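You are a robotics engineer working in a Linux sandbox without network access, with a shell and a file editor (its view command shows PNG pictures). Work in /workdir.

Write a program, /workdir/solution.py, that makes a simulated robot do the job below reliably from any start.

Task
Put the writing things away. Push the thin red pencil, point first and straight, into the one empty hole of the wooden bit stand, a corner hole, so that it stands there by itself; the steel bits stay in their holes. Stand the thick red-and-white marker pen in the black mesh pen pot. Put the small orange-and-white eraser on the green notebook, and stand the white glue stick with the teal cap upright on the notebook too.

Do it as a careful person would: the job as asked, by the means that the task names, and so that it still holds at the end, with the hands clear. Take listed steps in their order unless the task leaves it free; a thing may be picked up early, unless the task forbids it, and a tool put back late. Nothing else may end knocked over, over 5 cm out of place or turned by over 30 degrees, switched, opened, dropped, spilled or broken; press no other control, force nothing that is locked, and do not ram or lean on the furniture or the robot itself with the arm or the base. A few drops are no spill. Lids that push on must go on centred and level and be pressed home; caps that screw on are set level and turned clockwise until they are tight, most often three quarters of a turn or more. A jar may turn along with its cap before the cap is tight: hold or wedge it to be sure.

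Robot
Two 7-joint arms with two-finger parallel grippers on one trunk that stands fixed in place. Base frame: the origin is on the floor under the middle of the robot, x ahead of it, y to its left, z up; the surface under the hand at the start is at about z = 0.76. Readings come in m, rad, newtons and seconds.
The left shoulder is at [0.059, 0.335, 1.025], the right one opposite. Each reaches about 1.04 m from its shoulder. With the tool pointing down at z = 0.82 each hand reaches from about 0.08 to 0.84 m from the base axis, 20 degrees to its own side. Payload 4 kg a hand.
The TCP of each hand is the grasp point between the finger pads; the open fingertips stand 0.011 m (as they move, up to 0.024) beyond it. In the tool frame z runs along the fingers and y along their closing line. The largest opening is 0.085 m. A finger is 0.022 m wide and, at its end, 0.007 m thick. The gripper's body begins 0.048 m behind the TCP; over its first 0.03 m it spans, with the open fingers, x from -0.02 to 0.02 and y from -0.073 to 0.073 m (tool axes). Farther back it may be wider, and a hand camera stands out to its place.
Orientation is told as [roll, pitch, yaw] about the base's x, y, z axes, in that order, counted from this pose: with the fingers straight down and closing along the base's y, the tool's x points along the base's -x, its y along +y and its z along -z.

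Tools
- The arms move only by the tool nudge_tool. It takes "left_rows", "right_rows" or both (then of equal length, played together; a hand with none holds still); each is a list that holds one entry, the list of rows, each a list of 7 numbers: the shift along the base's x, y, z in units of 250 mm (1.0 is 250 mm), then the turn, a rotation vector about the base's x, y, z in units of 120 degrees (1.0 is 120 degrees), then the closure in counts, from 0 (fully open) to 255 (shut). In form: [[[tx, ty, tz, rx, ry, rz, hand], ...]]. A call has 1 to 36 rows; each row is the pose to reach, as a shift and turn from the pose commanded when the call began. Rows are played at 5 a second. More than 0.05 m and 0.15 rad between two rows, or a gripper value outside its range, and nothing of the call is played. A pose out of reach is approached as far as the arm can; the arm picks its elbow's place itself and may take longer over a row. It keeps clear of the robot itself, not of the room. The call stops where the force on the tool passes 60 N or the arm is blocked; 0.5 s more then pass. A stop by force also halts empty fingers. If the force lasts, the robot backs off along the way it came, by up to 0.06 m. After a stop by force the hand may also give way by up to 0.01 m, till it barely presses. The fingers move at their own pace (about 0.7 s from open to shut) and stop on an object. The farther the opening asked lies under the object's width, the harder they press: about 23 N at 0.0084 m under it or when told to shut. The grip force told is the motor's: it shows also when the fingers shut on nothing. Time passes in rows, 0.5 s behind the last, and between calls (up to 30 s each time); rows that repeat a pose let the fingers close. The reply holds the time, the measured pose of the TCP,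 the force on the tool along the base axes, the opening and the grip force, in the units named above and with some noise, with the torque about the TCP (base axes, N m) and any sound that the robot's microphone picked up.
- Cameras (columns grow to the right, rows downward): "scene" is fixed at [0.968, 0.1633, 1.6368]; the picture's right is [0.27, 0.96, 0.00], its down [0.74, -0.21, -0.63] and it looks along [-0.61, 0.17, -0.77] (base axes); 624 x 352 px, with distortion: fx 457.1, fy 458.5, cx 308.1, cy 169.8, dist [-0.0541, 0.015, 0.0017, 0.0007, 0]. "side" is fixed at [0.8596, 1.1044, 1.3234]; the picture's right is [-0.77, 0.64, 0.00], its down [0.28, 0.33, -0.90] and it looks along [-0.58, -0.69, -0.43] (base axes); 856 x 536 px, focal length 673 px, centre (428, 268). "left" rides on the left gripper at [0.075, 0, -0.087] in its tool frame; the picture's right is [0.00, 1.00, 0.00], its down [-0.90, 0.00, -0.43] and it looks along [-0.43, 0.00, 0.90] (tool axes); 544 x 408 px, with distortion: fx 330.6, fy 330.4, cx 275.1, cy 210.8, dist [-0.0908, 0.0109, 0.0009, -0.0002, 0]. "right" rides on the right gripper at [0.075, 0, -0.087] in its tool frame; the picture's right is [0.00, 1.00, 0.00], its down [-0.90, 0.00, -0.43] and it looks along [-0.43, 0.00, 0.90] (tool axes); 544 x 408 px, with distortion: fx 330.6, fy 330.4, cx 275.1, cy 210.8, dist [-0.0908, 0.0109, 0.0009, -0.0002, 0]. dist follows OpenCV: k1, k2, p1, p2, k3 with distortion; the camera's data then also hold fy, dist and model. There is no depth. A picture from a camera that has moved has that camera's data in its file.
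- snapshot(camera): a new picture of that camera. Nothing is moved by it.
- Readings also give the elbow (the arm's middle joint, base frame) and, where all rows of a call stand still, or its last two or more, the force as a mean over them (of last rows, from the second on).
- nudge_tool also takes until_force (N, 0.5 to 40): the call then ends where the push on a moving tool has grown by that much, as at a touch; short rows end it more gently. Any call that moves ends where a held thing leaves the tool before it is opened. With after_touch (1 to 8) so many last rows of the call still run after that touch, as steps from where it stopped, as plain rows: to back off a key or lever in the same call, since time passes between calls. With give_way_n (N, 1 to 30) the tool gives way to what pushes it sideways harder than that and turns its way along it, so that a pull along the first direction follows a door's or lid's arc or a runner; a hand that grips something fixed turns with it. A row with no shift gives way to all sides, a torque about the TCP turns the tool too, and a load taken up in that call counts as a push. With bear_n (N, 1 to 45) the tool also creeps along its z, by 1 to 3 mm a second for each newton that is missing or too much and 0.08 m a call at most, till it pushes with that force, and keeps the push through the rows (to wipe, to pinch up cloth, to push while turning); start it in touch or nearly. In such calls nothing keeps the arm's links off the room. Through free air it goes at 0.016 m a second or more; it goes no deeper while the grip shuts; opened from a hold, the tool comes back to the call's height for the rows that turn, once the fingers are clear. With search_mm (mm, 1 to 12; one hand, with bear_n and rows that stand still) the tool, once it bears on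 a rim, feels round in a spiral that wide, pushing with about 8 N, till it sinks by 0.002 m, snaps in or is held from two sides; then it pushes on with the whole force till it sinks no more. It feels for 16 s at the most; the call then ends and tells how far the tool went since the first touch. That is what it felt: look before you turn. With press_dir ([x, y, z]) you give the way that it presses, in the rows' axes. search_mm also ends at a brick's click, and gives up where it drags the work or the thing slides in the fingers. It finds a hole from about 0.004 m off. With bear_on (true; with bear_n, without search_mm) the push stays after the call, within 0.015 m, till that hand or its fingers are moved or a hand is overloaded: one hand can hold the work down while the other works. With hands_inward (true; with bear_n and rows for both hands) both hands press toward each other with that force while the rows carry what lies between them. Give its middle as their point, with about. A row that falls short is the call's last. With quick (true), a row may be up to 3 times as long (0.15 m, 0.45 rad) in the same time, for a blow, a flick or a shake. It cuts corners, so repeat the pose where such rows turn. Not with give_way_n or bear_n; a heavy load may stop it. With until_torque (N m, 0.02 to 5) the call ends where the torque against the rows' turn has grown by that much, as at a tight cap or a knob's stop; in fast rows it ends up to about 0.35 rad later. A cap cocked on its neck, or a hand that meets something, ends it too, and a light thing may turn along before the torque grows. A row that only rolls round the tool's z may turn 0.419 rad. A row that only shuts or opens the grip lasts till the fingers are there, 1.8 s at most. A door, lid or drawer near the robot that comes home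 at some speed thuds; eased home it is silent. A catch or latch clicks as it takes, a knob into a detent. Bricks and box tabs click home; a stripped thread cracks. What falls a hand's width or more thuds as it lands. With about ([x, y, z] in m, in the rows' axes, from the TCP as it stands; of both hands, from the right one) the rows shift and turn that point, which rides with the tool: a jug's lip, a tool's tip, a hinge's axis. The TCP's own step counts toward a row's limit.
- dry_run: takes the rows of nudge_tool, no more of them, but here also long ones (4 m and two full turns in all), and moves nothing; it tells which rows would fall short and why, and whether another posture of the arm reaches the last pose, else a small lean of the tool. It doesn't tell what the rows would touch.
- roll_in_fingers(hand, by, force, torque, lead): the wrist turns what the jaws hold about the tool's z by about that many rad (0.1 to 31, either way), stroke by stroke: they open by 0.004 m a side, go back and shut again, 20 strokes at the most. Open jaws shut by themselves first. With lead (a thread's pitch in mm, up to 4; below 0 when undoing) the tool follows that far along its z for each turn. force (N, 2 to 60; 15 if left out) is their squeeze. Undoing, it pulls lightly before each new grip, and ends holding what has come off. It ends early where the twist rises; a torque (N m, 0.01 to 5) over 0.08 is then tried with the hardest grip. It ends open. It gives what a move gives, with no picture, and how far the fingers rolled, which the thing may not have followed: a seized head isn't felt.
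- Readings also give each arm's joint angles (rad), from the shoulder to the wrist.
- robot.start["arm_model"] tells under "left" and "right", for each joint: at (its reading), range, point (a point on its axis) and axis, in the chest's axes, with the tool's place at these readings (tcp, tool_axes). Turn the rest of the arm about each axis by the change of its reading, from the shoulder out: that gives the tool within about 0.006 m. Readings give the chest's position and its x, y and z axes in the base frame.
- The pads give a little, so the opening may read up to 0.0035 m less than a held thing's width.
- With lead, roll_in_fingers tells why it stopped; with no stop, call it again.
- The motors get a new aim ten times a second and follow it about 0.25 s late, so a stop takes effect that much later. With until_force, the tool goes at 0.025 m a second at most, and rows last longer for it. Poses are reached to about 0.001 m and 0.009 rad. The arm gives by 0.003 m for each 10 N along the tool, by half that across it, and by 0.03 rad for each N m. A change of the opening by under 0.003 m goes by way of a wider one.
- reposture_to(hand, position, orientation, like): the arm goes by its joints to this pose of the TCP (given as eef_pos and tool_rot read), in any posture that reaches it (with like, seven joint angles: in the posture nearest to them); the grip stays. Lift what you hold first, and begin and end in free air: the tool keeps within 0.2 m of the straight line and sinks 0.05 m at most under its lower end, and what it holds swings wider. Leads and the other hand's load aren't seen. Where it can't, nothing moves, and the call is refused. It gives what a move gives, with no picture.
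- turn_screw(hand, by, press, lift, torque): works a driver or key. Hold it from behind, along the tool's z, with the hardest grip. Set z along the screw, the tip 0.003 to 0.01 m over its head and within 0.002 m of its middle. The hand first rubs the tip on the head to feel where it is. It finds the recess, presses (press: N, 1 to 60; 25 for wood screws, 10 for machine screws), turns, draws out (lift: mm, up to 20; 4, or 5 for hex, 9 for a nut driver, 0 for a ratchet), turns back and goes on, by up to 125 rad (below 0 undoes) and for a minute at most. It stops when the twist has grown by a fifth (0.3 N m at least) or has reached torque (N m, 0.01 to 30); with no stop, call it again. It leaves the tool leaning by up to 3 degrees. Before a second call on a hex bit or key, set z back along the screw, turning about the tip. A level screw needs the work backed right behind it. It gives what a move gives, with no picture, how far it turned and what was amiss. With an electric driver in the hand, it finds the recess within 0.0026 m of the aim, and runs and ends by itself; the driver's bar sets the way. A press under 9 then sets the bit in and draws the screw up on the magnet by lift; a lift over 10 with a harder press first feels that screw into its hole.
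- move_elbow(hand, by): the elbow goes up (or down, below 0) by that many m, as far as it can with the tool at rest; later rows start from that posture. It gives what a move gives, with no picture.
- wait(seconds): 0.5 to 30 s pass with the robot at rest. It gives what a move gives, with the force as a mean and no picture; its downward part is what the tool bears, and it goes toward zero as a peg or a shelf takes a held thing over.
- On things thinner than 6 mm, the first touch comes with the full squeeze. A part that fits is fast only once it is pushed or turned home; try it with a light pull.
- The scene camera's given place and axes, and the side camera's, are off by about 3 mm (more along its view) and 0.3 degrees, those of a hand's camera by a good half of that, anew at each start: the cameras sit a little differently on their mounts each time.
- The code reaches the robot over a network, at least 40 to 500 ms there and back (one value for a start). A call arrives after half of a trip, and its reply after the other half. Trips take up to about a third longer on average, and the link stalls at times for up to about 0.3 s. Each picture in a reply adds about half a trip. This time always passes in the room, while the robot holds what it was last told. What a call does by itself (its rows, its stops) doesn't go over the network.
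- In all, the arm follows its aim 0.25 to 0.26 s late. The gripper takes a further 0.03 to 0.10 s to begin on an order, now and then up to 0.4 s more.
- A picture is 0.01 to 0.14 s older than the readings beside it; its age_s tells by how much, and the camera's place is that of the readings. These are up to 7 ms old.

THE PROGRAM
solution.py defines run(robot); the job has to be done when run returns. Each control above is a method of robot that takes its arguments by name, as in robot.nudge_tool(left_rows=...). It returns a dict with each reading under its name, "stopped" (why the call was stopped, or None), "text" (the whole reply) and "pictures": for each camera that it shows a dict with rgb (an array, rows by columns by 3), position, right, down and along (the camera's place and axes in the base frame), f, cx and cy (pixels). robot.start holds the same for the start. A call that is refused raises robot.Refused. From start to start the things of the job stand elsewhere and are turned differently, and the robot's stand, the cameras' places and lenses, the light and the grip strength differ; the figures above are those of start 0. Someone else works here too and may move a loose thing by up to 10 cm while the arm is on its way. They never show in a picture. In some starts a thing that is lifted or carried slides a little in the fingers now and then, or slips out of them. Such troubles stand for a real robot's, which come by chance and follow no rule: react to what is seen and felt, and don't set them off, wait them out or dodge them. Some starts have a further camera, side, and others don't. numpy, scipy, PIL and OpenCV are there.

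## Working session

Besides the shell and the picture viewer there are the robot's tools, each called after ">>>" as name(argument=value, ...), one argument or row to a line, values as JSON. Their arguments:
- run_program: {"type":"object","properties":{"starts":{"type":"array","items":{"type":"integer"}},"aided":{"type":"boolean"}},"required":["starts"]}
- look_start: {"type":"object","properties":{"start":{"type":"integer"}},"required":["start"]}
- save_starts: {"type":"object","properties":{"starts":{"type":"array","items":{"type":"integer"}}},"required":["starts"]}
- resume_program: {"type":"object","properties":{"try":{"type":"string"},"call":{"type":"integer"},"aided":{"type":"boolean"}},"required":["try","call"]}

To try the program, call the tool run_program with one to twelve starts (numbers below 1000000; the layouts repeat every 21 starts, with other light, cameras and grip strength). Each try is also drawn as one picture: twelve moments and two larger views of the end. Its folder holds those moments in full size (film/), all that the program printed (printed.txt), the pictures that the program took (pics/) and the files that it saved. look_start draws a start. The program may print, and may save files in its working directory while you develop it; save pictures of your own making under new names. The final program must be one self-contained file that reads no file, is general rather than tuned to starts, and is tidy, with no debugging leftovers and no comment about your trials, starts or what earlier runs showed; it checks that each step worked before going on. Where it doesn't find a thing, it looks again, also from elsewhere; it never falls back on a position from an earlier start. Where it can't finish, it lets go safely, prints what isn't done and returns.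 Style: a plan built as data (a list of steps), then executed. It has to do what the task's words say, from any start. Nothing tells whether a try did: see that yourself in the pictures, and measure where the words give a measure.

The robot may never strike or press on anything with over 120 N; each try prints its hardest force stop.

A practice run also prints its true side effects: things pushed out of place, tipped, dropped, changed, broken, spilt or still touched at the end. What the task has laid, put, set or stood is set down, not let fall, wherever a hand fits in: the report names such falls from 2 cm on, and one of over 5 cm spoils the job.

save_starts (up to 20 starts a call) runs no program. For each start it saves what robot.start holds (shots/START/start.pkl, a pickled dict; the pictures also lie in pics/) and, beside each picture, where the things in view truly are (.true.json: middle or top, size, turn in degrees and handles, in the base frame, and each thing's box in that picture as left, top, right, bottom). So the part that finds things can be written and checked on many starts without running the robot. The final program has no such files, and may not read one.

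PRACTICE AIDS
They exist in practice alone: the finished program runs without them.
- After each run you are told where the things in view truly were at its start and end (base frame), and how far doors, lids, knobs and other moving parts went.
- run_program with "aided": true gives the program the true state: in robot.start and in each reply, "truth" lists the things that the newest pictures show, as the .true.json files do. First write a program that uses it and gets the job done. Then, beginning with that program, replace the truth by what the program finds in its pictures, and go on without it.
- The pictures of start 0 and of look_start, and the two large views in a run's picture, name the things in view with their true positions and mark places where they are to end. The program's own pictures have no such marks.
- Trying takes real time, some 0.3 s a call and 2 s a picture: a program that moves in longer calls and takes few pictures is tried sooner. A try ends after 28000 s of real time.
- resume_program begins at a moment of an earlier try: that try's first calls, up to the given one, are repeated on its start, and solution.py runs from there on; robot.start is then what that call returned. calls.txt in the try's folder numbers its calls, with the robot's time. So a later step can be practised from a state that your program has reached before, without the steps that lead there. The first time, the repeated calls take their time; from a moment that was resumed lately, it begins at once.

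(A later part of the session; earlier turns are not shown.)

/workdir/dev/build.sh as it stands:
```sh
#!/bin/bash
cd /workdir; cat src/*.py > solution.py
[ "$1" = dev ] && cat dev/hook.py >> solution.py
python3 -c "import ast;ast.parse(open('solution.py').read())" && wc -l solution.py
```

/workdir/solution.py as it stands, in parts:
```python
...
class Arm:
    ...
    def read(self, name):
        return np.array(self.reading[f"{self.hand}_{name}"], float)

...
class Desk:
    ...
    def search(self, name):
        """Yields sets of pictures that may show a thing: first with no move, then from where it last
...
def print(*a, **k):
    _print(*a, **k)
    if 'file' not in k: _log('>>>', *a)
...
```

View /workdir/runs/068_start273/film.png

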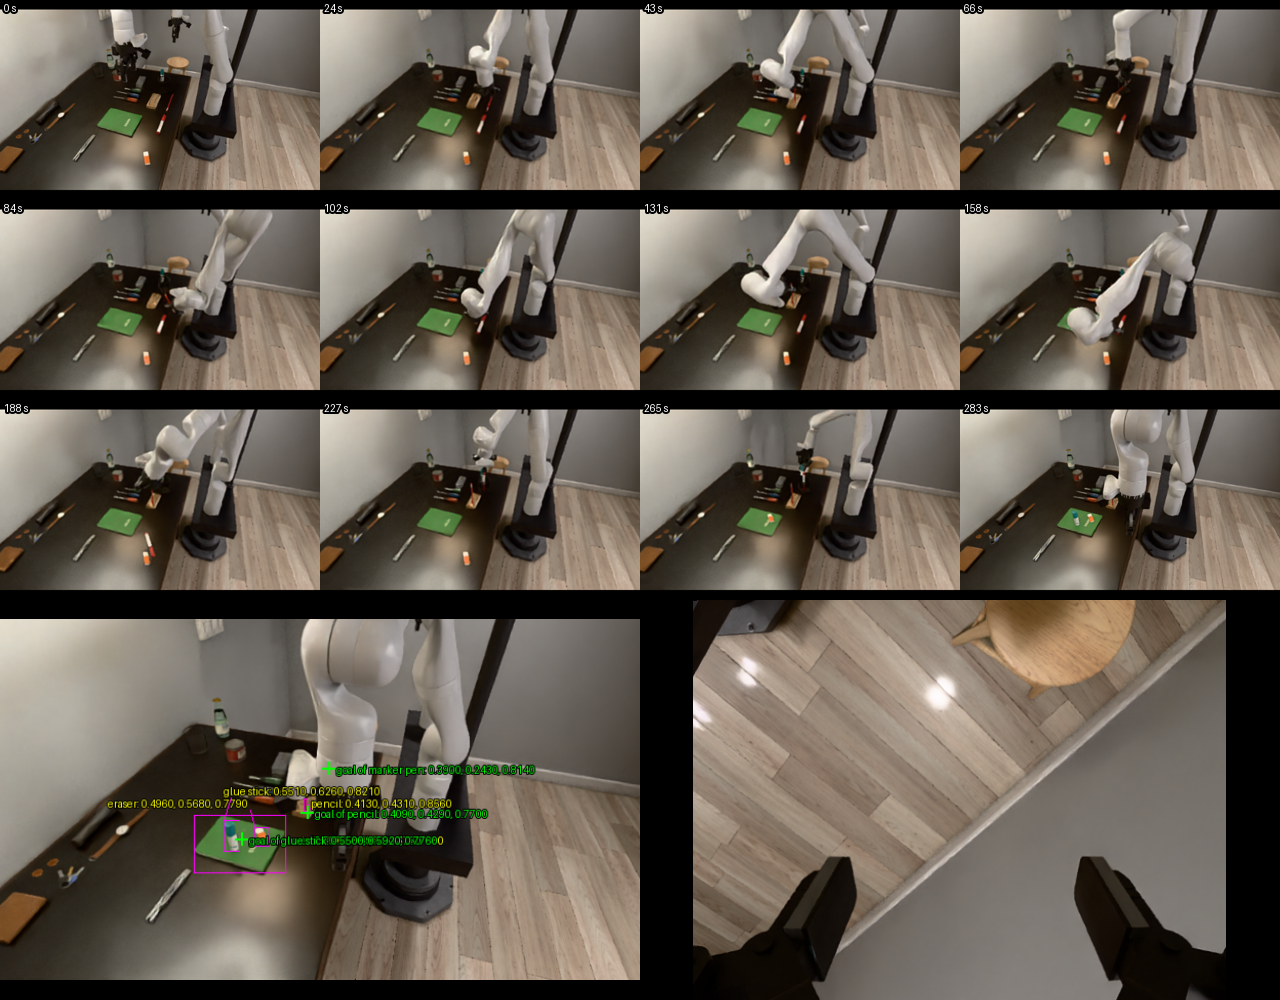

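```bash
cd /workdir && cat src/50_desk.py src/80_plan.py
```

```text
# ---------------------------------------------------------------- knowing where things are

TARGETS = ("stand", "pot", "notebook")
CHANGE_OF_HAND = 8.0
LOOKING_TILTS = np.array([-0.2, 0.0, 0.2, 0.45, 0.7, 0.9])
VANTAGES = ((0.45, 0.3), (0.45, 0.75), (0.8, 0.45), (0.8, 0.0), (0.45, -0.1), (0.5, -0.5))


class Desk:
    """The robot's two arms and all that it knows about the things on the table."""

    def __init__(self, robot):
        self.robot = robot
        self.arms = {hand: Arm(robot, hand) for hand in HANDS}
        self.arm = None         # the one at work
        self.things = {}
        self.sure = set()       # seen well by a hand's camera
        self.put_away = set()
        self.fallen = set()     # those that have slipped out of the fingers
        self.first_seen = {}
        self.last_seen = {}
        self.mistaken = {name: [] for name in KINDS}
        self.earlier_views = {name: deque(maxlen=3) for name in KINDS}
        self.hole = None        # the empty one, in the stand's own frame
        self.failed = []        # (hand, pose) that could not be reached or did not work
        self.bad_grips = []     # those that have not caught their thing
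        self.taken_with = {}    # the grip in which each thing was last picked up from where it lay
        self.pencil_floor = None    # where the pencil's point was left in the hole
        self.watch = None       # follows the pencil while it is held
        pictures = robot.start["pictures"]
        self.fixed_cameras = [camera for camera in pictures if camera not in HANDS]
        for hand, arm in self.arms.items():
            self.notice(arm.view(pictures[hand]), KINDS)
        self.survey([self.arms[camera].view(picture) if camera in HANDS else View(picture)
                     for camera, picture in pictures.items()], [name for name in KINDS if name not in self.sure])

    def posts(self, *without):
        """All that is to be kept clear of, the robot's own columns included."""
        columns = [[*arm.shoulder[:2], 0.06, arm.shoulder[2] + 0.06] for arm in self.arms.values()]
        return np.array([[0.0, 0.0, 0.05, 2.0], *columns,
                         *(post for name, thing in self.things.items() if name not in without
                           for post in posts_of(thing))])

    def hazard(self, load, poses):
        """The cost of a second with a load at these poses, for what it would fall on. The table surely
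        reaches as far as the things that were found on it; near that border a thing may bounce off."""
        if not load:
            return 0.0
        ground = np.vstack([outline_of(thing)[:, :2] for thing in {**self.things, **self.first_seen}.values()])
        sides = ConvexHull(ground).equations
        centres = poses[..., :3] + axes_of(poses) @ load.centre
        beyond = (centres[..., :2] @ sides[:, :2].T + sides[:, 2]).max(-1)
        over_bits = ramp(self.things["stand"].inset(centres), -0.05, 0.0) if "stand" in self.things else 0.0
        return 8 * ramp(beyond + 0.4 * (centres[..., 2] - TABLE), -0.06, 0.16) ** 2 + 2 * over_bits

    def sight(self, view, name, near=None):
        """The best fit of a thing that is still about, standing or lying. From one side the two may
        look alike; earlier pictures tell them apart."""
        avoid = () if near else self.mistaken[name]
        if name == "pot":
            return find_pot([view], near, avoid=avoid)
        fits = [(self.find_resting(view, name, upright, near, avoid), bias) for upright, bias in KINDS[name].stances]
        if name == "eraser" and name in self.fallen:
            fits.append((self.find_resting(view, name, 0, near, avoid, on_edge=True), -0.08))
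        if name == "pencil" and self.pencil_floor is not None:
            fits.append((find_in_hole([view], self.pencil_floor), 0.0))
        fits = [(fit, fit.score + bias + self.backing(fit)) for fit, bias in fits if fit]
        self.earlier_views[name].append(view)
        return max(fits, key=lambda rated: rated[1])[0] if fits else None

    def find_resting(self, view, name, upright, near, avoid, on_edge=False):
        """The best fit of a thing on the table or on the notebook."""
        fit = find(view, name, TABLE, upright, near, avoid=avoid, on_edge=on_edge)
        notebook, pot = self.things.get("notebook"), self.things.get("pot")
        if fit and upright and pot and apart(fit.centre, pot.centre) < pot.kind.size[1] / 2:
            return None
        if fit and notebook and name not in ("notebook", "stand") and notebook.inset(fit.centre) > -0.02:
            raised = find(view, name, notebook.top, upright, fit, 0.06, on_edge=on_edge)
            if raised and notebook.inset(raised.centre) > 0:
                return raised
        return fit

    def backing(self, fit):
        return sum(max(view.match(fit.kind, fit.centre[None], fit.axis[None])[0] - FOUND, 0.0)
                   for view in self.earlier_views[fit.name])

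    def believe(self, thing, sure=False):
        old = self.things.get(thing.name)
        if thing.name in ("stand", "notebook") and old and thing.axis @ old.axis < 0:
            thing = replace(thing, axis=-thing.axis)
        self.things[thing.name] = thing
        self.last_seen[thing.name] = thing.centre
        if sure:
            self.sure.add(thing.name)
            self.first_seen.setdefault(thing.name, thing)

    def forget(self, name):
        self.things.pop(name, None)
        self.sure.discard(name)
        self.put_away.discard(name)
        if name == "stand":
            self.hole = None

    def notice(self, view, names):
        """Takes in those of these things that a hand's camera shows whole and beyond doubt."""
        for name in names:
            known = self.things.get(name)
            settled = name == "stand" and self.hole is not None
            if settled or known and (in_hole(known) or view.shows(outline_of(known)) < 0.9):
                continue
            fit = self.sight(view, name, known)
            if fit and fit.score > fit.kind.bars[0] + (0.0 if known else 0.08) and view.shows(outline_of(fit)) > 0.9:
                self.believe(fit, sure=True)

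    def doubt(self, fit):
        """How much better a fit has to be if it puts a thing that is never carried far from where it was."""
        first = self.first_seen.get(fit.name)
        return 0.2 if first and fit.name in TARGETS and apart(fit.centre, first.centre) > 0.25 else 0.0

    def survey(self, views, names):
        """Takes for each thing the place that most of these pictures agree on."""
        for name in names:
            if name == "pot":
                fits, bar = [find_pot(views, avoid=self.mistaken[name])], 0.25 * len(views) ** 0.7
            else:
                fits, bar = [self.sight(view, name) for view in views], FOUND + 0.05
            fits = [fit for fit in fits if fit and fit.score > bar + self.doubt(fit)]
            if fits:
                self.believe(max(fits, key=lambda fit: fit.score + sum(
                    other.score - FOUND for other in fits if apart(fit.centre, other.centre) < 0.04)))

    def fixed_views(self):
        return [View(self.robot.snapshot(camera=camera)["pictures"][camera]) for camera in self.fixed_cameras]

    def search(self, name):
        """Yields sets of pictures that may show a thing: first with no move, then from where it last
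        was, then from all over the table."""
        if self.arm:
            yield [self.arm.view()]
        yield self.fixed_views()
        places = [np.array([*place, TABLE]) for place in VANTAGES]
        for place in [self.last_seen[name], *places] if name in self.last_seen else places:
            with suppress(OutOfReach):
                self.look_at(place, 0.42)
                yield [self.arm.view()]

    def locate(self, name, sure=False):
        """A thing's place. If it isn't known, it is looked for."""
        pictures = self.search(name)
        while True:
            if name in self.things and sure and name not in self.sure and not self.inspect(name, 0.3):
                self.mistaken[name].append(self.last_seen[name])
            if name in self.things:
                return self.things[name]
            views = next(pictures, None)
            if views is None:
                self.mistaken[name].clear()
                raise Missing(f"the {name} is nowhere to be seen")
            self.survey(views, [name])

    def inspect(self, name, distance, tilts=LOOKING_TILTS):
        """Goes for a close look at a thing. A mere sighting that no free hand can get near is mistaken."""
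        try:
            self.look_at(self.things[name].centre, distance, tilts)
        except OutOfReach:
            if name in self.sure or self.arm and self.arm.load:
                raise
            self.mistaken[name].append(self.things[name].centre)
            return self.forget(name)
        return self.look_again(name)

    def look_again(self, name, others=True):
        """Looks for a thing near its known place with the working hand; forgets it if it isn't there."""
        view, known = self.arm.view(), self.things[name]
        fit = self.sight(view, name, known)
        hidden = 1 - view.shows(outline_of(fit)) if fit else 1.0
        anywhere, sighted, seen_well = (fit or known).kind.bars
        needed = anywhere * (1 - (1.0 if name == "pot" else 0.25) * hidden) if hidden < 0.6 else np.inf
        if fit and hidden < 0.8 and apart(fit.centre, known.centre) < 0.012:
            needed = min(needed, seen_well if name in self.sure else sighted)
        if not fit or fit.score < needed:
            if name not in self.sure and view.shows(outline_of(known)) > 0.8:
                self.mistaken[name].append(known.centre)
            self.failed.append((self.arm.hand, self.arm.pose))
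            self.forget(name)
            return None
        self.believe(fit, sure=True)
        if others:
            self.notice(view, [other for other in self.things if other != name and other not in self.put_away])
        return view

    def effort(self, hand, poses):
        """The cost of getting a hand to these poses, and of trying again what has failed."""
        arm = self.arms[hand]
        cost = duration(wound(arm.shoulder, poses, arm.pose, arm.roll) - arm.pose)
        if self.arm and hand != self.arm.hand:
            cost = cost + CHANGE_OF_HAND
        for failed_hand, pose in self.failed:
            if failed_hand == hand:
                cost = cost + 15 * ramp(duration(nearest_turn(poses, pose) - pose), 0.9, 0.0)
        return cost

    def use(self, hand):
        """Sets one arm to work, after parking the other."""
        for arm in () if self.arm else self.arms.values():
            if arm.twisted():
                arm.raise_elbow()
        if self.arm is not self.arms[hand]:
            self.park(self.arms[HANDS[1 - HANDS.index(hand)]])
            self.arm = self.arms[hand]
        return self.arm

    def pose_costs(self, arm, poses):
        return pose_cost(arm.shoulder, poses, arm.balls(), self.posts())

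    def park(self, arm):
        place = arm.shoulder + [0.17, 0.45 * np.sign(arm.shoulder[1]), 0.03]
        if np.linalg.norm(arm.position - place) > 0.02:
            poses = pose_of(place, YAWS, 0.0)
            self.go(arm, poses, self.pose_costs(arm, poses))

    def go(self, arm, poses, costs=0.0, then=lambda choice: ()):
        """Takes an arm to the cheapest of these poses that it can reach; `then` gives the poses
        that it must be able to go on to from there."""
        poses = np.atleast_2d(poses)
        unwound = False
        for attempt in range(5):
            choice = np.argmin(costs + self.effort(arm.hand, poses))
            if arm.travel(poses[choice], self.posts(), partial(self.hazard, arm.load), then(choice)):
                return
            if not unwound and (arm.twisted() or attempt == 2):
                arm.unwind()
                unwound = True
            else:
                self.failed.append((arm.hand, poses[choice]))
        raise Stalled(f"the {arm.hand} arm finds no way there")

    def look_at(self, point, distance, tilts=LOOKING_TILTS, yaws=YAWS):
        """Brings a hand's camera to the most convenient of these views of a point, looking past its load."""
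        poses, hands = looking_at(point, *grid(yaws, tilts).T, distance), HANDS
        if self.arm and self.arm.load:
            poses, hands = moved(poses, across=0.3 * distance), [self.arm.hand]
        costs = {hand: self.pose_costs(self.arms[hand], poses) + 2 * np.abs(poses[:, 4] - 0.1) for hand in hands}
        hands = [hand for hand in hands if costs[hand].min() < RULED_OUT]
        if not hands:
            raise OutOfReach("a place to be looked at is out of reach")
        hand = min(hands, key=lambda hand: np.min(costs[hand] + self.effort(hand, poses)))
        self.go(self.use(hand), poses, costs[hand])

    def look_round(self, point):
        """Yields a growing list of close pictures of a point, taken from two sides."""
        views, yaws = [], YAWS
        for _ in range(2):
            self.look_at(point, 0.3, (-0.75, -0.55, 0.9), yaws)
            views.append(self.arm.view())
            yield views
            yaws = self.arm.pose[3] + np.array([-1.5, -1.2, -0.9, 0.9, 1.2, 1.5])


# ---------------------------------------------------------------- the plan

@dataclass(frozen=True)
class Step:
    words: str
    thing: str
    target: str
    spots: object           # gives the places (x, y, z, dislike) for the thing's foot
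    put: object
    check: object           # gives the thing if pictures show it put away
    over: float             # the height from which the thing is lowered
    hover: tuple            # up, back, aside and across from the end pose: there the target is looked at again
    ends: tuple = ()        # the ends (along its x) that may go down; none if it is laid flat
    holds: tuple = ()       # ways to grip it: distance from that end, the fingers' slant, dislike


PLAN = [
    Step("push the pencil into the empty hole of the bit stand", "pencil", "stand",
         hole_spots, push_in, pencil_stands, over=0.037, hover=(0.037, 0.0, 0.05, 0.018), ends=(1,),
         holds=((0.12, 0.785, 0), (0.138, 0.785, 3), (0.12, 0.61, 6), (0.09, 0.785, 25), (0.09, 0.61, 30))),
    Step("stand the marker in the pen pot", "marker", "pot",
         pot_spots, stand_in_pot, marker_stands, over=0.12, hover=(0.0, 0.19, 0.0, 0.07), ends=(-1, 1),
         holds=((0.118, 0.785, 0), (0.118, 0.61, 3), (0.116, 0.45, 7))),
    Step("put the eraser on the notebook", "eraser", "notebook",
         notebook_spots, set_down, on_notebook("eraser", False), over=0.03, hover=(0.03, 0.19)),
    Step("stand the glue stick on the notebook", "glue", "notebook",
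         notebook_spots, set_down, on_notebook("glue", True), over=MOST_SLIDE, hover=(0.03, 0.17), ends=(-1,),
         holds=((0.066, 0.785, 0), (0.075, 0.61, 5))),
]
TRIES = 10      # at each step ...
ROUNDS = 3      # ... in each round through what is left of the plan


def prepare(desk, step):
    """Makes sure that a step's target is known."""
    desk.locate(step.target, sure=step.target == "pot")
    if step.target == "stand" and desk.hole is None:
        find_empty_hole(desk)


def confirm(desk, step, views):
    """Tells whether one of these pictures, or else a close look, shows a step's result."""
    if step.thing not in desk.things:
        return False
    fit, looks = None, itertools.chain(([view] for view in views), desk.look_round(desk.things[step.thing].centre))
    with suppress(Setback):
        fit = next(filter(None, (step.check(desk, look) for look in looks)), None)
    if fit:
        desk.believe(fit)
        desk.put_away.add(step.thing)
    else:
        desk.forget(step.thing)
    return bool(fit)


def recover(desk, step, setback, give_up):
    """Gets the hand clear after a setback; to give up, it also sets its load down."""
    arm = desk.arm
    try:
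        if isinstance(setback, Slipped):
            desk.fallen.add(step.thing)
            desk.last_seen[step.thing] = np.append(arm.position[:2], TABLE)
            arm.set_fingers(0.03)
        if arm and arm.position[2] < TABLE + 0.25:
            arm.follow(moved(arm.pose, up=0.07))
        if arm and arm.load and give_up:
            put_back(desk)
            if arm.twisted():
                arm.unwind()
    except Setback as second:
        print(f"  and {second}")


def carry_out(desk, step):
    desk.failed.clear()
    desk.bad_grips.clear()
    for attempt in range(TRIES):
        hopeless = False
        try:
            fetch(desk, step)
            step.put(desk, step)
            if step.thing not in desk.put_away and not confirm(desk, step, [desk.arm.view()]):
                print(f"  the {step.thing} isn't where it belongs")
        except Setback as setback:
            print(f"  {setback}")
            hopeless = isinstance(setback, Missing)
            recover(desk, step, setback, give_up=hopeless or attempt % 2 == 1)
        if hopeless or step.thing in desk.put_away:
            return


def withdraw(desk):
    """Sets down whatever is still held, if need be right under the hand, and draws the hand clear."""
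    arm = desk.arm
    if not arm:
        return
    with suppress(Setback):
        if arm.load:
            put_back(desk)
    with suppress(Setback):
        if arm.load:
            arm.lower(moved(arm.pose, up=TABLE - arm.position[2]), step=0.005)
            let_go(desk, back=0.0)
    with suppress(Setback):
        desk.park(arm)


def still_to_do(desk):
    """Looks at the whole job once more and gives the steps whose result isn't there."""
    withdraw(desk)
    views = desk.fixed_views()
    return [step for step in PLAN if step.thing not in desk.put_away or not confirm(desk, step, views)]


def run(robot):
    desk, steps = Desk(robot), PLAN
    for _ in range(ROUNDS):
        for step in steps:
            carry_out(desk, step)
        steps = still_to_do(desk)
        if not steps:
            break
    withdraw(desk)
    for step in steps:
        print(f"NOT DONE: {step.words}")
```

```bash
cd /workdir && cat src/60_take.py
```

```text
# ---------------------------------------------------------------- picking up

PLAYS = ((0.026, 0.0), (0.014, 4.0))    # how much wider than a thing the fingers open, and the dislike of that
TIGHT_PLAYS = (*PLAYS, (0.008, 12.0))   # the same when they only get it out of an awkward place
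RELEASE = 0.02                          # how much wider they open to let go
THIN = 0.01                             # thinner things are pinched with the fingertips on the table
REAR_IN_SIGHT = 0.041                   # how far behind the pinch the camera sees a held pencil
TOPPLED = 0.14                          # the slope beyond which the pencil no longer counts as straight


@dataclass
class Grip:
    pose: np.ndarray
    load: Load
    dislike: float
    opening: float = MAX_OPENING
    hand: str = ""

    @property
    def tips(self):
        return self.pose[:3] + grid((0,), (-self.opening / 2, self.opening / 2), (0.02,)) @ axes_of(self.pose).T

    def likeness(self, other):
        """From 0 to 1: how nearly two grips put the fingertips in the same places."""
        return ramp(np.linalg.norm(self.tips[:, None] - other.tips, axis=-1).min(1).max(), 0.011, 0.002)


def grip_on(thing, pose, down, width, dislike):
    axes, stays_on_edge = axes_of(pose), thing.on_edge and down[2] < 0
    load = Load(thing.name, (thing.centre - pose[:3]) @ axes, thing.axis @ axes, down @ axes, width, stays_on_edge)
    return Grip(pose, load, dislike)


def low_pinch(point, support, yaw, tilt, width):
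    """The pose in which the pads pinch over `point` with their lowest corner just above the support."""
    tip = fingertip(width)
    pose = pose_with([-PAD_HALF_WIDTH * min(tilt / 0.7, 1.0), 0.0, tip], point, yaw, tilt)
    pose[2] = support + 0.001 + tip * np.cos(tilt) + PAD_HALF_WIDTH * np.sin(tilt)
    return pose


def grips_on(thing, step):
    """All the ways to take a thing. A rod that lies is taken with the fingers slanting toward
    the end that is to go down; slanting as much the other way then stands it up."""
    length, width, _ = thing.kind.size
    if in_hole(thing):
        pinch = thing.centre + (length / 2 - step.holds[0][0]) * thing.axis
        poses = [pose_with([-0.003, 0, 0.013], pinch, yaw, slant - np.arctan2(-thing.axis[2], level(yaw) @ thing.axis))
                 for yaw in thing.yaw + YAWS for slant in (0.61, 0.785, 0.96)]
        return [grip_on(thing, pose, thing.axis, width, 0.0)
                for pose in poses if abs(thing.axis @ axes_of(pose)[:, 1]) < 0.06]
    if thing.upright:
        pinch = thing.centre + (step.holds[0][0] - length / 2) * UP
        return [grip_on(thing, pose_with([0, 0, 0.008], pinch, yaw, tilt), -UP, width, 3 * tilt)
                for yaw, tilt in grid(YAWS, (0.0, 0.35, 0.7, 0.95))]
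    if thing.on_edge and step.target:       # by its ends, like a rod that points across
        return [grip_on(thing, low_pinch(thing.centre - 0.0115 * level(yaw), thing.foot, yaw, 0.785, length),
                        level(yaw), length, 0.0) for yaw in thing.yaw + np.array([-0.5, 0.5]) * np.pi]
    if not step.ends:
        return [grip_on(thing, low_pinch(thing.point([shift, 0, 0]), thing.foot, thing.yaw + turn, tilt, span),
                        -UP, span, 3 * tilt + 60 * span + 50 * abs(shift))
                for turn, span in zip(np.pi / 2 * np.arange(4), (width, length) * 2) if span < MAX_OPENING
                for shift in (length * np.linspace(-0.45, 0.45, 7) if thing.kind.round else (0.0,))
                for tilt in (0.0, 0.3, 0.6, 0.85)]
    grips = []
    for end, (reach, tilt, dislike) in itertools.product(step.ends, step.holds):
        down = end * thing.axis
        pinch = thing.centre + (length / 2 - reach) * down
        pose = low_pinch(pinch, thing.foot, np.arctan2(down[1], down[0]), tilt, width)
        grips.append(grip_on(thing, pose, down, width, dislike))
    return grips


def puts_for(desk, step, hand, load):
    """All the poses in which a hand could put its load away, and their costs."""
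    spots = step.spots(desk, step)
    yaws = np.tile(YAWS + desk.things[step.target].yaw, len(spots))
    feet, dislike = np.repeat(spots[:, :3], len(YAWS), 0), np.repeat(spots[:, 3], len(YAWS))
    poses = pose_with(load.foot, feet, yaws, load.tilt)
    shoulder, posts = desk.arms[hand].shoulder, desk.posts(step.thing, step.target)
    balls = np.vstack([hand_balls(min(load.width + RELEASE, MAX_OPENING)), load.balls()])
    stages = poses, moved(poses, up=step.over), moved(poses, *step.hover), moved(poses, back=0.08)
    costs = np.max([pose_cost(shoulder, stage, balls, posts) for stage in stages], axis=0)
    if step.target == "stand":      # best square to the stand, and not reaching over the bits
        costs += 8 * np.sin(2 * (yaws - desk.things["stand"].yaw)) ** 2
        costs += 5 * ramp(level(yaws) @ outward(desk), -0.2, -0.7)
    return poses, costs + dislike


def best_grip(desk, step, thing, resolve=1.0):
    """The hand and grip that make taking a thing and putting it away easiest, and their cost.
    The more `resolve`, the less readily the hand leaves the place where it is."""
    grips = [replace(grip, opening=min(grip.load.width + play, MAX_OPENING), dislike=grip.dislike + dislike)
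             for grip in grips_on(thing, step) for play, dislike in (PLAYS if step.target else TIGHT_PLAYS)]
    poses = np.array([grip.pose for grip in grips])
    posts = desk.posts(thing.name, *(["notebook"] if thing.foot > TABLE + 0.005 else []))
    choices = []
    for hand in [desk.taken_with[thing.name].hand] if in_hole(thing) else HANDS:
        arm, puts = desk.arms[hand], {}
        for grip, effort in zip(grips, desk.effort(hand, poses)):
            stages = np.array([grip.pose, moved(grip.pose, up=0.06)])
            risk = pose_cost(arm.shoulder, stages, hand_balls(grip.opening), posts).max()
            cost = grip.dislike + risk
            if step.target:
                cost += RULED_OUT * ramp(risk, 20, 40)      # rather lay it elsewhere first
                key = (round(grip.load.tilt, 2), round(grip.load.foot[2], 3), grip.load.width)
                if key not in puts:
                    put_poses, put_costs = puts_for(desk, step, hand, grip.load)
                    best = np.argsort(put_costs)[:80]
                    puts[key] = put_poses[best], put_costs[best]
                put_poses, put_costs = puts[key]
                cost += np.min(put_costs + duration(wound(arm.shoulder, put_poses, grip.pose) - grip.pose))
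            effort = resolve * (effort + 15 * sum(grip.likeness(bad) for bad in desk.bad_grips))
            choices.append((cost + min(effort, RULED_OUT / 2), replace(grip, hand=hand), cost))
    return min(choices, key=lambda choice: choice[0])[1:]


def gauge_lean(desk):
    """Fits the pencil in the hole to two pictures from different sides. If it is straight, it is put away."""
    *_, views = desk.look_round(desk.pencil_floor + 0.08 * UP)
    fit = find_in_hole(views, desk.pencil_floor)
    if fit.score < FOUND:
        desk.forget("pencil")
        raise Setback("the pencil isn't in the hole")
    desk.believe(fit, sure=True)
    if fit.slope < TOPPLED:
        desk.put_away.add("pencil")
    return fit


def line_up(desk, step):
    """Brings open fingers right before a thing, following it if it is moved, and gives the grip.
    If the last look loses a thing that then turns out not to have moved, that look is left out."""
    settled, lost_at = 0, []    # how many looks in a row found it in its place
    for _ in range(10):
        thing = desk.locate(step.thing)
        if in_hole(thing) and thing.name not in desk.sure:
            thing = gauge_lean(desk)
        if step.thing in desk.put_away:
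            raise Setback(f"the {step.thing} is where it belongs after all")
        grip, cost = best_grip(desk, step, thing, resolve=8.0 if settled > 1 else 1.0)
        if cost > RULED_OUT or step.ends and not thing.upright and len(desk.bad_grips) > 2:
            unsure = [name for name in (step.thing, step.target) if name and name not in desk.sure]
            if not unsure:
                raise Awkward(f"no grip on the {step.thing} serves")
            desk.locate(unsure[0], sure=True)
            continue
        arm = desk.use(grip.hand)
        arm.opening = grip.opening
        ready = moved(grip.pose, back=0.07) if in_hole(thing) else moved(grip.pose, up=thing.top + 0.037 - grip.pose[2])
        if settled and arm.is_at(ready, 0.008, 0.1):
            return grip
        if settled == 1 and arm.twisted(1.55):      # with a load it would be too late for this
            arm.unwind()
        try:
            if settled or in_hole(thing):
                desk.go(arm, ready, then=lambda choice: [grip.pose])
            else:
                turns, tilts = grid(YAWS, LOOKING_TILTS).T
                views = looking_at(thing.centre, grip.pose[3] + turns, tilts, 0.25 + thing.height / 2)
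                desk.go(arm, views, desk.pose_costs(arm, views) + 2 * np.abs(tilts - grip.pose[4]) + 15 * np.abs(turns),
                        then=lambda choice: [ready, grip.pose])
        except Stalled:
            desk.failed.append((arm.hand, grip.pose))
            raise
        if in_hole(thing) or settled and any(thing.agrees(place) for place in lost_at):
            return grip
        seen = desk.look_again(step.thing, others=not settled)
        stayed = seen and apart(thing.centre, desk.things[step.thing].centre) < (0.015 if settled else 0.05)
        if settled and not stayed:
            lost_at.append(thing)
        settled = settled + 1 if stayed else 0
    raise Setback(f"the {step.thing} doesn't stay where it was seen")


class PencilWatch:
    """Follows how the pencil slides and swings between the pads, by comparing the ends of its
    paint with a picture taken while it still lay level on the table."""

    def __init__(self, arm):
        self.arm, self.first, self.swing = arm, arm.load, 0.0
        rear, self.front = self.measure(arm.view())[0]
        self.ends = np.array([rear if abs(self.front - rear - PAINT_LENGTH) < 0.009 else np.nan, self.front])

    def measure(self, view):
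        return paint_ends(view, self.arm.in_room(self.first.centre), self.arm.axes @ self.first.axis)

    def update(self, view):
        """A swing changes the paint's seeming length. With the rear end out of sight, a small
        move of the front end is taken for a swing and a large one for a slide."""
        centre, axis = self.first.centre, self.first.axis
        ends, beside = self.measure(view)
        rear, front = ends
        if np.isnan(front):
            return
        across = unit(np.cross(axis, CAMERA - centre))
        toward = np.cross(across, axis)
        pinch = ([-PAD_HALF_WIDTH, 0.0, fingertip(self.first.width)] - centre) @ axis
        levers = (ends - (CAMERA - centre) @ axis) * (ends - pinch) / ((CAMERA - centre) @ toward)
        swing = np.diff(ends - self.ends)[0] / np.diff(levers)[0]
        if rear > pinch - REAR_IN_SIGHT and abs(swing) < 0.2:
            self.swing = swing
        elif abs(front - self.front) < 0.0045:
            self.swing += (front - self.front) / levers[1]
        self.front = front
        reach = front - levers[1] * self.swing - pinch
        paint_end = centre + (pinch + reach) * axis + reach * self.swing * toward + beside[1] * across
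        axis = unit(axis + self.swing * toward + np.diff(beside)[0] / PAINT_LENGTH * across)
        self.arm.load = replace(self.first, centre=paint_end - PAINT_END * axis, axis=axis, down=axis)


def take(desk, step):
    """Picks a thing up and lifts it a little."""
    grip = line_up(desk, step)
    arm, thing = desk.arm, desk.things[step.thing]
    desk.bad_grips.append(grip)
    if in_hole(thing):
        arm.follow(grip.pose)
    elif grip.load.width < THIN:
        arm.lower(moved(grip.pose, up=-0.006), step=0.003)
    else:
        arm.lower(moved(grip.pose, up=0.001), step=0.005)
    if arm.position[2] > grip.pose[2] + (0.002 if grip.load.width < THIN and not in_hole(thing) else 0.004):
        raise Setback(f"the fingers met something on their way down to the {step.thing}")
    arm.set_fingers(SHUT)
    width = float(arm.read("width"))
    desk.forget(step.thing)
    if not 0.45 * min(thing.kind.size) < width < grip.load.width + 0.005:
        arm.set_fingers(grip.opening)
        raise Setback(f"the fingers missed the {step.thing}")
    desk.bad_grips.pop()
    to_tool = arm.axes.T @ tool_frame(arm.pose[3], grip.pose[4])
    arm.load = replace(grip.load, centre=arm.in_tool(thing.centre) * [1, 0, 1],
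                       axis=to_tool @ grip.load.axis, down=to_tool @ grip.load.down, width=width)
    watched = thing.name == "pencil" and arm.load.endwise
    if watched:
        desk.watch = PencilWatch(arm)
    if in_hole(thing):
        pull_out(desk)
        return take(desk, step)
    desk.taken_with[thing.name] = replace(grip, pose=arm.pose)
    arm.follow(moved(arm.pose, up=0.04))
    if watched and thing.name in desk.fallen and abs(desk.watch.front - PAINT_END) > 0.007:
        put_back(desk)
        raise Setback("the pencil lay aslant on something")


def get_hold(desk, step):
    """Takes a thing. If no grip serves for its step where it lies, it is first laid elsewhere."""
    try:
        take(desk, step)
    except Awkward:
        take(desk, replace(step, target=None, ends=()))
        lay_anew(desk, step)
        take(desk, step)


def fetch(desk, step):
    """Gets a step's thing into a hand, held so that it can be put away."""
    load = desk.arm and desk.arm.load
    if load and load.name == step.thing and load.endwise == bool(step.ends):
        return
    if load:
        put_back(desk)
    prepare(desk, step)
    with suppress(Setback):
        desk.locate("pot", sure=True)
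    if step.thing == "eraser" and step.thing in desk.fallen:
        with suppress(Awkward):
            turn_face_up(desk, step)
    get_hold(desk, step)
```

```bash
cd /workdir && cat src/70_put.py
```

```text
# ---------------------------------------------------------------- putting away

CLEAR_HOLE = 0.65           # the contrast of the empty hole in plain view ...
SHADED_HOLE = 0.35          # ... and with the pencil right beside it
MOST_SLIDE = 0.05           # a load may hang this much lower in the fingers than where it was gripped
# The pencil's lean toward the hand and to the side, before and after it is propped on the hole's rim.
FIRST_LEAN, LAST_LEAN = np.radians([-1.3, 0.4]), np.radians([0.35, 1.65])
SKID = np.radians(3.1)      # with more lean than this its point slides away


def find_empty_hole(desk):
    """Looks closely at the stand's four corner holes, from further sides while in doubt."""
    votes, failed_before = np.zeros(len(CORNER_HOLES)), len(desk.failed)
    for _ in range(4):
        desk.locate("stand")
        view = desk.inspect("stand", 0.24, tilts=(0.2, 0.45))
        if view:
            desk.failed.append((desk.arm.hand, desk.arm.pose))
            desk.believe(fit_holes(view, desk.things["stand"]))
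            corners = desk.things["stand"].point(CORNER_HOLES)
            if view.shows(corners) > 0.99:
                votes += emptiness(view, corners)
            if np.diff(np.sort(votes))[-1] > 0.1:
                desk.hole = CORNER_HOLES[np.argmax(votes)]
                del desk.failed[failed_before:]
                return
    raise Setback("no corner hole looks empty")


def outward(desk):
    """The level direction from the empty hole to its corner of the stand."""
    return desk.things["stand"].frame @ unit(np.sign(desk.hole) * [1, 1, 0])


def hole_spots(desk, step):
    return np.array([[*desk.things[step.target].point(desk.hole - HOLE_DEPTH * UP), 0.0]])


def pot_spots(desk, step):
    return np.array([[*desk.things[step.target].centre[:2], TABLE + POT_FLOOR, 0.0]])


def notebook_spots(desk, step):
    """Places well inside the cover. The first thing goes off the middle, to leave room for the second."""
    notebook = desk.things["notebook"]
    local = grid((-0.05, -0.025, 0.0, 0.025, 0.05), (-0.03, 0.0, 0.03), (notebook.height / 2,))
    points = notebook.point(local)
    others = [thing for thing in desk.things.values()
              if thing.name not in ("notebook", step.thing) and notebook.inset(thing.centre) > 0]
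    crowded = np.abs(local[:, 0]) < 0.04
    if others:
        room = np.array([min(apart(point, other.centre) for other in others) for point in points])
        crowded = ramp(room, 0.072, 0.055)
    return np.column_stack([points, 30 * np.linalg.norm(local[:, :2], axis=1) + 30 * crowded])


def see_target(desk, step):
    return desk.look_again(step.target, others=False)


def see_hole(desk, step):
    """Places the stand anew by its empty hole, or forgets it if that isn't about where it should be.
    The farther off a dark disc is, the clearer it has to be."""
    view, stand = desk.arm.view(), desk.things[step.target]
    expected = stand.point(desk.hole)
    hole, contrast = centre_hole(view, expected, within=0.012)
    if contrast < CLEAR_HOLE + 15 * apart(hole, expected) or emptiness(view, hole[None])[0] < 0.04:
        desk.failed.append((desk.arm.hand, desk.arm.pose))
        desk.forget(step.target)
        return None
    desk.believe(replace(stand, centre=stand.centre + hole - expected))
    return view


def bring(desk, step, see):
    """Carries the load to just over its target, following that if it is moved.
    Gives the pose in which to put it and the last picture."""
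    arm, view = desk.arm, None
    for _ in range(6):
        prepare(desk, step)
        poses, costs = puts_for(desk, step, arm.hand, arm.load)
        if costs.min() > RULED_OUT:
            raise Setback(f"the {arm.hand} hand can't get at the {step.target}")
        hovers = moved(poses, *step.hover)
        costs += 2 * desk.hazard(arm.load, hovers) * (step.target != "stand")
        choice = np.argmin(costs + desk.effort(arm.hand, hovers))
        if view and arm.is_at(hovers[choice], 0.04, 0.15):
            return poses[choice], view
        desk.go(arm, hovers, costs, then=lambda choice: [moved(poses[choice], up=step.over), poses[choice]])
        view = see(desk, step)
    raise Setback(f"the {step.target} doesn't stay where it was seen")


def let_go(desk, back=0.08):
    """Opens the fingers and draws them away; the thing is taken to be where they left it."""
    arm = desk.arm
    load, arm.load = arm.load, None
    desk.believe(load.at(arm.pose))
    arm.set_fingers(min(load.width + RELEASE, MAX_OPENING))
    with suppress(Stalled):
        arm.follow(moved(arm.pose, back=0.6 * back), moved(arm.pose, back=back, up=0.03))


def free_places(desk):
    """Places known to have room for the load, and the dislike of each: where it or a longer thing
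    lay at first, and where it was last taken from."""
    name = desk.arm.load.name
    last = desk.taken_with[name]
    longer = [other for other in desk.taken_with if KINDS[other].size[0] > KINDS[name].size[0]]
    return [(desk.first_seen[name], 0.0), (last.load.at(last.pose), 25.0),
            *((desk.first_seen[other], 2.0) for other in longer if not desk.first_seen[other].upright)]


def ways_to_rest(desk):
    """Poses that set the load down on a free place, and their costs. It is best turned as the thing was."""
    arm, turns, poses, costs = desk.arm, YAWS[::2], [], []
    for place, dislike in free_places(desk):
        load = arm.load
        if load.endwise and load.tilt < 0 and not place.upright:
            load = replace(load, down=np.cross(load.down, [0, 1, 0]))
        yaws = place.yaw - load.at(pose_of(place.centre, 0.0, load.tilt)).yaw + turns
        poses.extend(pose_with(load.foot, np.append(place.centre[:2], TABLE), yaws, load.tilt))
        costs.extend(dislike + np.where(place.upright, 10.0, 30 * np.abs(np.sin(turns)) + 2 * np.abs(turns)))
    return np.array(poses), costs + desk.pose_costs(arm, np.array(poses))


def lay_down(desk, poses, costs):
    """Lowers the load at the cheapest of these poses until it touches, and lets go."""
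    arm = desk.arm
    desk.go(arm, moved(poses, up=0.04), costs, then=lambda choice: [poses[choice]])
    arm.lower(moved(arm.pose, up=-0.055), step=0.003)
    let_go(desk, back=0.0)


def put_back(desk):
    lay_down(desk, *ways_to_rest(desk))


def lay_anew(desk, step):
    """Sets the load down so that a grip serves for its step."""
    poses, costs = ways_to_rest(desk)
    for index in np.flatnonzero(costs < RULED_OUT):
        costs[index] += best_grip(desk, step, desk.arm.load.at(poses[index]))[1]
    lay_down(desk, poses, costs + RULED_OUT * (costs >= RULED_OUT))
    desk.bad_grips.clear()


def pull_out(desk):
    """Draws the pencil out of the hole and lays it down again, to take it afresh."""
    arm = desk.arm
    arm.follow(pose_of(arm.position - 0.015 * arm.axes @ arm.load.down, *arm.pose[3:]), moved(arm.pose, up=0.045))
    desk.pencil_floor = None
    put_back(desk)


def set_down(desk, step):
    """Lowers the load onto its target until it touches, and lets go there."""
    pose, _ = bring(desk, step, see_target)
    arm = desk.arm
    desk.go(arm, moved(pose, up=step.over))
    if not arm.lower(moved(pose, up=-0.025), step=0.004):
        raise Setback(f"the {step.thing} met nothing where the {step.target} should be")
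    if arm.position[2] > pose[2] + MOST_SLIDE:
        desk.forget(step.target)
        raise Setback(f"the {step.thing} met something on its way down")
    let_go(desk)


def turn_face_up(desk, step):
    """An eraser that has landed on its edge is laid flat. One that lies face down is taken by one end,
    set on the other a little past upright, and left to settle on its other face."""
    tipping = replace(step, ends=(1, -1), holds=((0.05, 0.96, 0),))
    for _ in range(3):
        line_up(desk, replace(step, target=None))
        eraser = desk.things[step.thing]
        if eraser.on_edge:
            print("  the eraser lies on its edge")
            get_hold(desk, step)
        elif not shows_lettering(desk.arm.view(), eraser):
            print("  the eraser lies face down")
            get_hold(desk, tipping)
            tilt = desk.arm.load.tilt - 0.3
            desk.arm.load = replace(desk.arm.load, down=np.array([-np.sin(tilt), 0.0, np.cos(tilt)]))
        else:
            return
        set_down(desk, step)
        desk.forget(step.thing)


def stand_in_pot(desk, step):
    """Sets the marker down in the pot. If it slips right over the pot, it may be there all the same."""
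    try:
        set_down(desk, step)
    except Slipped as slip:
        place = desk.last_seen["pot"]
        if apart(desk.arm.position, place) > 0.07:
            raise
        print(f"  {slip} over the pot")
        desk.believe(Thing("marker", place + 0.025 * UP, UP))
        desk.arm.set_fingers(0.04)
        desk.arm.follow(moved(desk.arm.pose, up=0.07))


def pencil_lean(desk):
    """Looks at the held pencil and gives its lean as a level vector."""
    arm = desk.arm
    desk.watch.update(arm.view())
    return -(arm.axes @ arm.load.down) * [1, 1, 0]


def prop_up(desk):
    """The hole is too wide to hold the pencil upright, unless its point lies against the wall and
    it leans a little onto the rim there. So the point is drawn to the wall, toward the hand and
    to one side, and set on the floor; only then is the pencil tipped that way."""
    arm, stand = desk.arm, desk.things["stand"]
    floor, lean = arm.position[2], pencil_lean(desk)
    near = level(stand.yaw + np.round((arm.pose[3] - stand.yaw) / (np.pi / 2)) * np.pi / 2)
    side = np.cross(UP, near)
    ways = np.array([near, np.copysign(1.0, lean @ side) * side])
    arm.edge(0.003 * UP, np.cross(UP, FIRST_LEAN @ ways - lean), about=arm.in_room(arm.load.foot))
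    drags = np.array([[0.003, 0.0, 0.0], [0.004, 0.003, 0.25], [0.005, 0.004, 1.0]])
    arm.shift(*drags @ np.vstack([ways, (floor - 0.001 - arm.position[2]) * UP]))
    for _ in range(3):
        lacking = np.maximum(LAST_LEAN - ways @ pencil_lean(desk), 0.0)
        if lacking.max() < np.radians(0.35):
            break
        arm.shift(0.11 * lacking @ ways - 0.0002 * UP)


def release_pencil(desk):
    """Opens the fingers just clear of the propped pencil. If it follows a pad, they take it again."""
    arm = desk.arm
    desk.pencil_floor = arm.in_room(arm.load.foot)
    arm.set_fingers(arm.load.width + 0.008)
    if abs(pencil_lean(desk) @ arm.axes[:, 1]) > SKID:
        arm.set_fingers(SHUT)
        pull_out(desk)
        raise Setback("the pencil didn't stand by itself")
    let_go(desk)
    if gauge_lean(desk).slope > TOPPLED:
        raise Setback("the pencil toppled in the hole")


def probe(desk, aim, yaw, depth):
    """Lowers the pencil over a point until it meets something. Gives where its point then
    seems to be, and the picture."""
    arm = desk.arm
    pose = pose_with(arm.load.foot, aim, yaw, arm.load.tilt)
    height = max(arm.position[2] - pose[2], 0.005)
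    arm.follow(moved(arm.pose, up=pose[2] + height - arm.position[2]), moved(pose, up=height))
    touched = arm.lower(moved(pose, up=-depth), step=0.002 if height < 0.01 else 0.003)
    view = arm.view()
    desk.watch.update(view)
    tip = arm.in_room(arm.load.foot)
    if not touched or tip[2] > aim[2] + 0.009:
        desk.forget("stand")
        raise Setback("the pencil doesn't meet the stand where it should")
    return tip, view


def push_in(desk, step):
    """Rests the pencil's point on the wood beside the hole, where one picture shows exactly how
    far apart the two are, then pushes it home and sets it plumb."""
    pose, view = bring(desk, step, see_hole)
    desk.watch.update(view)
    stand, sideways = desk.things["stand"], axes_of(pose)[:, 1]
    hole = stand.point(desk.hole)
    desk.pencil_floor = hole - HOLE_DEPTH * UP
    tip, view = probe(desk, hole + np.copysign(0.0105, sideways @ outward(desk)) * sideways, pose[3], 0.012)
    seen, contrast = centre_hole(view, hole, within=0.0075)
    aim = tip + seen - view.on_plane(view.project(tip), hole[2])[0]
    for offset in np.vstack([[0, 0, 0], circle(0.002, 5)]) if contrast > SHADED_HOLE else ():
        tip, _ = probe(desk, aim + offset, pose[3], HOLE_DEPTH + 0.005)
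        if tip[2] < aim[2] - 0.7 * HOLE_DEPTH:
            prop_up(desk)
            return release_pencil(desk)
    desk.forget("stand")
    raise Setback("the pencil doesn't find the hole")


def pencil_stands(desk, views):
    fit = find_in_hole(views, desk.pencil_floor)
    return fit if fit.score > 0.7 and fit.slope < TOPPLED else None


def marker_stands(desk, views):
    place = desk.last_seen["pot"]
    fit = find_in_pot(views[-1], place)
    good = fit.score > 0.73 and views[-1].shows(outline_of(fit)) > 0.7
    return replace(fit, centre=np.append(place[:2], fit.centre[2]), axis=UP) if good else None


def on_notebook(name, upright):
    def check(desk, views):
        fit, notebook = desk.sight(views[-1], name, desk.things[name]), desk.things.get("notebook")
        good = fit and fit.score > fit.kind.bars[0] - 0.06 and fit.upright == upright and not fit.on_edge
        return fit if good and notebook and notebook.inset(fit.centre) > 0.02 else None
    return check
```

```bash
cd /workdir && dev/build.sh && cat > dev/tidy.py <<'E'
import ast,re,collections
s=open('solution.py').read(); t=ast.parse(s)
names=collections.Counter(re.findall(r'[A-Za-z_]\w*', s))
defs=[]
for n in ast.walk(t):
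    if isinstance(n,(ast.FunctionDef,ast.ClassDef)): defs.append(n.name)
    if isinstance(n,(ast.Import,ast.ImportFrom)): defs+= [a.asname or a.name for a in n.names]
for n in t.body:
    if isinstance(n,ast.Assign):
        for x in ast.walk(n.targets[0]):
            if isinstance(x,ast.Name): defs.append(x.id)
print('unused top', [d for d in defs if names[d]<2 and not d.startswith('__')])
for f in ast.walk(t):
    if isinstance(f,ast.FunctionDef):
        st={x.id for x in ast.walk(f) if isinstance(x,ast.Name) and isinstance(x.ctx,ast.Store)}
        ld={x.id for x in ast.walk(f) if isinstance(x,ast.Name) and isinstance(x.ctx,ast.Load)}
        ar={a.arg for a in f.args.args}
        u=(st|ar)-ld-{'_','self'}
        if u: print(f.name,u)
print('long',[i+1 for i,l in enumerate(s.split('\n')) if len(l)>120])
print([l for l in s.split('\n') if re.search(r'open\(|truth|pickle|debug|TODO|trial|start \d',l)])
E
python dev/tidy.py; cmp solution.py dev/cand_068.py && echo same
```

```text
1969 solution.py
unused top ['run']
long []
[]
same
```

```bash
cd /workdir && grep -n '"""\|#' src/20_vision.py src/25_pot.py src/26_stand.py src/28_hand.py src/30_model.py | cut -c1-170
```

```text
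src/20_vision.py:3:# ---------------------------------------------------------------- seeing
src/20_vision.py:5:FOUND = 0.62    # a fit this good counts as a sighting
src/20_vision.py:6:UNSEEN = 0.55   # what a hidden point adds to a fit
src/20_vision.py:10:    """For each colour name, and for "edge", how much each pixel looks like it (0 to 1)."""
src/20_vision.py:37:    """The image's values at pixel positions of any shape."""
src/20_vision.py:45:    """A picture with its camera. `covered` lists corner sets of what blocks the view."""
src/20_vision.py:82:        """The share of these points that is in the picture and not covered."""
src/20_vision.py:86:        """How well the picture agrees (0 to 1) with a thing of this kind at each of many poses."""
src/20_vision.py:106:    """Pattern search for the best parameters; `score` rates many sets at once."""
src/20_vision.py:124:    """The best fit of a thing that rests at the height `support`, or None. It lies level, or
src/20_vision.py:126:    taken to have stayed there unless another place is clearly better."""
src/20_vision.py:147:    if near and not kind.round:     # its middle may be hidden
src/25_pot.py:4:    """For each place of a grid, how clearly a level ring of this radius shows round it."""
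src/25_pot.py:22:    """The black pot hardly differs from the table; its rim and its foot show as rings."""
src/26_stand.py:8:    """Points of a square grid within a circle."""
src/26_stand.py:14:    """The stand placed more exactly by its pattern of holes; the score says how clear that is."""
src/26_stand.py:35:    """For each hole, how much browner it is inside than around: an empty one shows wood in
src/26_stand.py:36:    shadow, the others steel."""
src/26_stand.py:47:    """The middle of the dark disc near where the hole is thought to be, and its contrast."""
src/26_stand.py:57:    """Whether the eraser lies with its printed face up. Glare may make the print darker or lighter."""
src/26_stand.py:65:    """Where a profile falls most steeply."""
src/26_stand.py:71:    """Where the rear and the front end of the pencil's paint seem to be, measured from where the
src/26_stand.py:72:    pencil is thought to be: two distances along it and two beside it (NaN where unseen)."""
src/26_stand.py:106:    """The best fit of a rod whose foot is within `play` of a place and whose slope is at most `lean`."""
src/28_hand.py:3:# ---------------------------------------------------------------- the hand
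src/28_hand.py:12:    """Tool axes (columns) with a level closing line. The camera's side faces `yaw`; with
src/28_hand.py:13:    `tilt` above 0 the fingers point that way too and the camera is on top."""
src/28_hand.py:21:    """How far the fingertips stand beyond the TCP."""
src/28_hand.py:27:    """Corner sets, in the tool frame, of the parts of the fingers that the hand's camera sees."""
src/28_hand.py:37:    """Balls (x, y, z, radius) in the tool frame that enclose the hand up to the wrist."""
src/28_hand.py:48:    """Poses are rows of five numbers: the TCP's place, yaw and tilt."""
src/28_hand.py:58:    """The pose(s) that bring a point of the tool frame to the place `at`."""
src/28_hand.py:63:    """Poses raised, drawn back along the fingers, or shifted level toward the camera's side
src/28_hand.py:64:    or along the closing line."""
src/28_hand.py:70:    """The pose(s) from which the hand's camera sees a point clear of the fingers."""
src/28_hand.py:76:    """What a hand holds, in the tool frame. `down` is to point down when it is put away."""
src/28_hand.py:94:        """The tool's tilt at which it is the right way up."""
src/28_hand.py:98:        """The thing, as it is with the hand in this pose."""
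src/30_model.py:3:# ---------------------------------------------------------------- choosing poses and routes
src/30_model.py:7:# Lowest and highest angles: shoulder swing (outward), elbow, forearm roll, wrist, tool roll.
src/30_model.py:10:RULED_OUT = 100.0           # costs are counted in seconds; this much means "not this way"
src/30_model.py:12:CRUISE = TABLE + 0.11       # on the way, hand and load stay above this ...
src/30_model.py:13:BERTH = 0.03                # ... and this far from every known thing
src/30_model.py:18:    """Joint angles, elbow and wrist of the arm with its elbow up."""
src/30_model.py:35:    """The cost of postures near the ends of the joints' ranges."""
src/30_model.py:42:    """Middles and radii of the tool's balls and of the forearm's at these poses."""
src/30_model.py:50:    """Upright cylinders (x, y, radius, top) that enclose a thing."""
src/30_model.py:66:    """Each ball's distance from the nearest post."""
src/30_model.py:74:    """The cost of poses that strain the arm or bring it close to things."""
src/30_model.py:81:    """How long the arm takes for these changes of pose."""
src/30_model.py:87:    """The same poses with their yaw counted the short way round from `start`."""
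src/30_model.py:92:    """The same poses with their yaw counted the way round that the last joint, now at `roll`,
src/30_model.py:93:    can go from `start`."""
src/30_model.py:102:    """The cost of routes of equally many corners; `roll` is the last joint's present angle,
src/30_model.py:103:    and `hazard` gives the further cost of a second spent at a pose."""
src/30_model.py:125:    """Bends the straight way at two corners for as long as that lowers its cost."""
```

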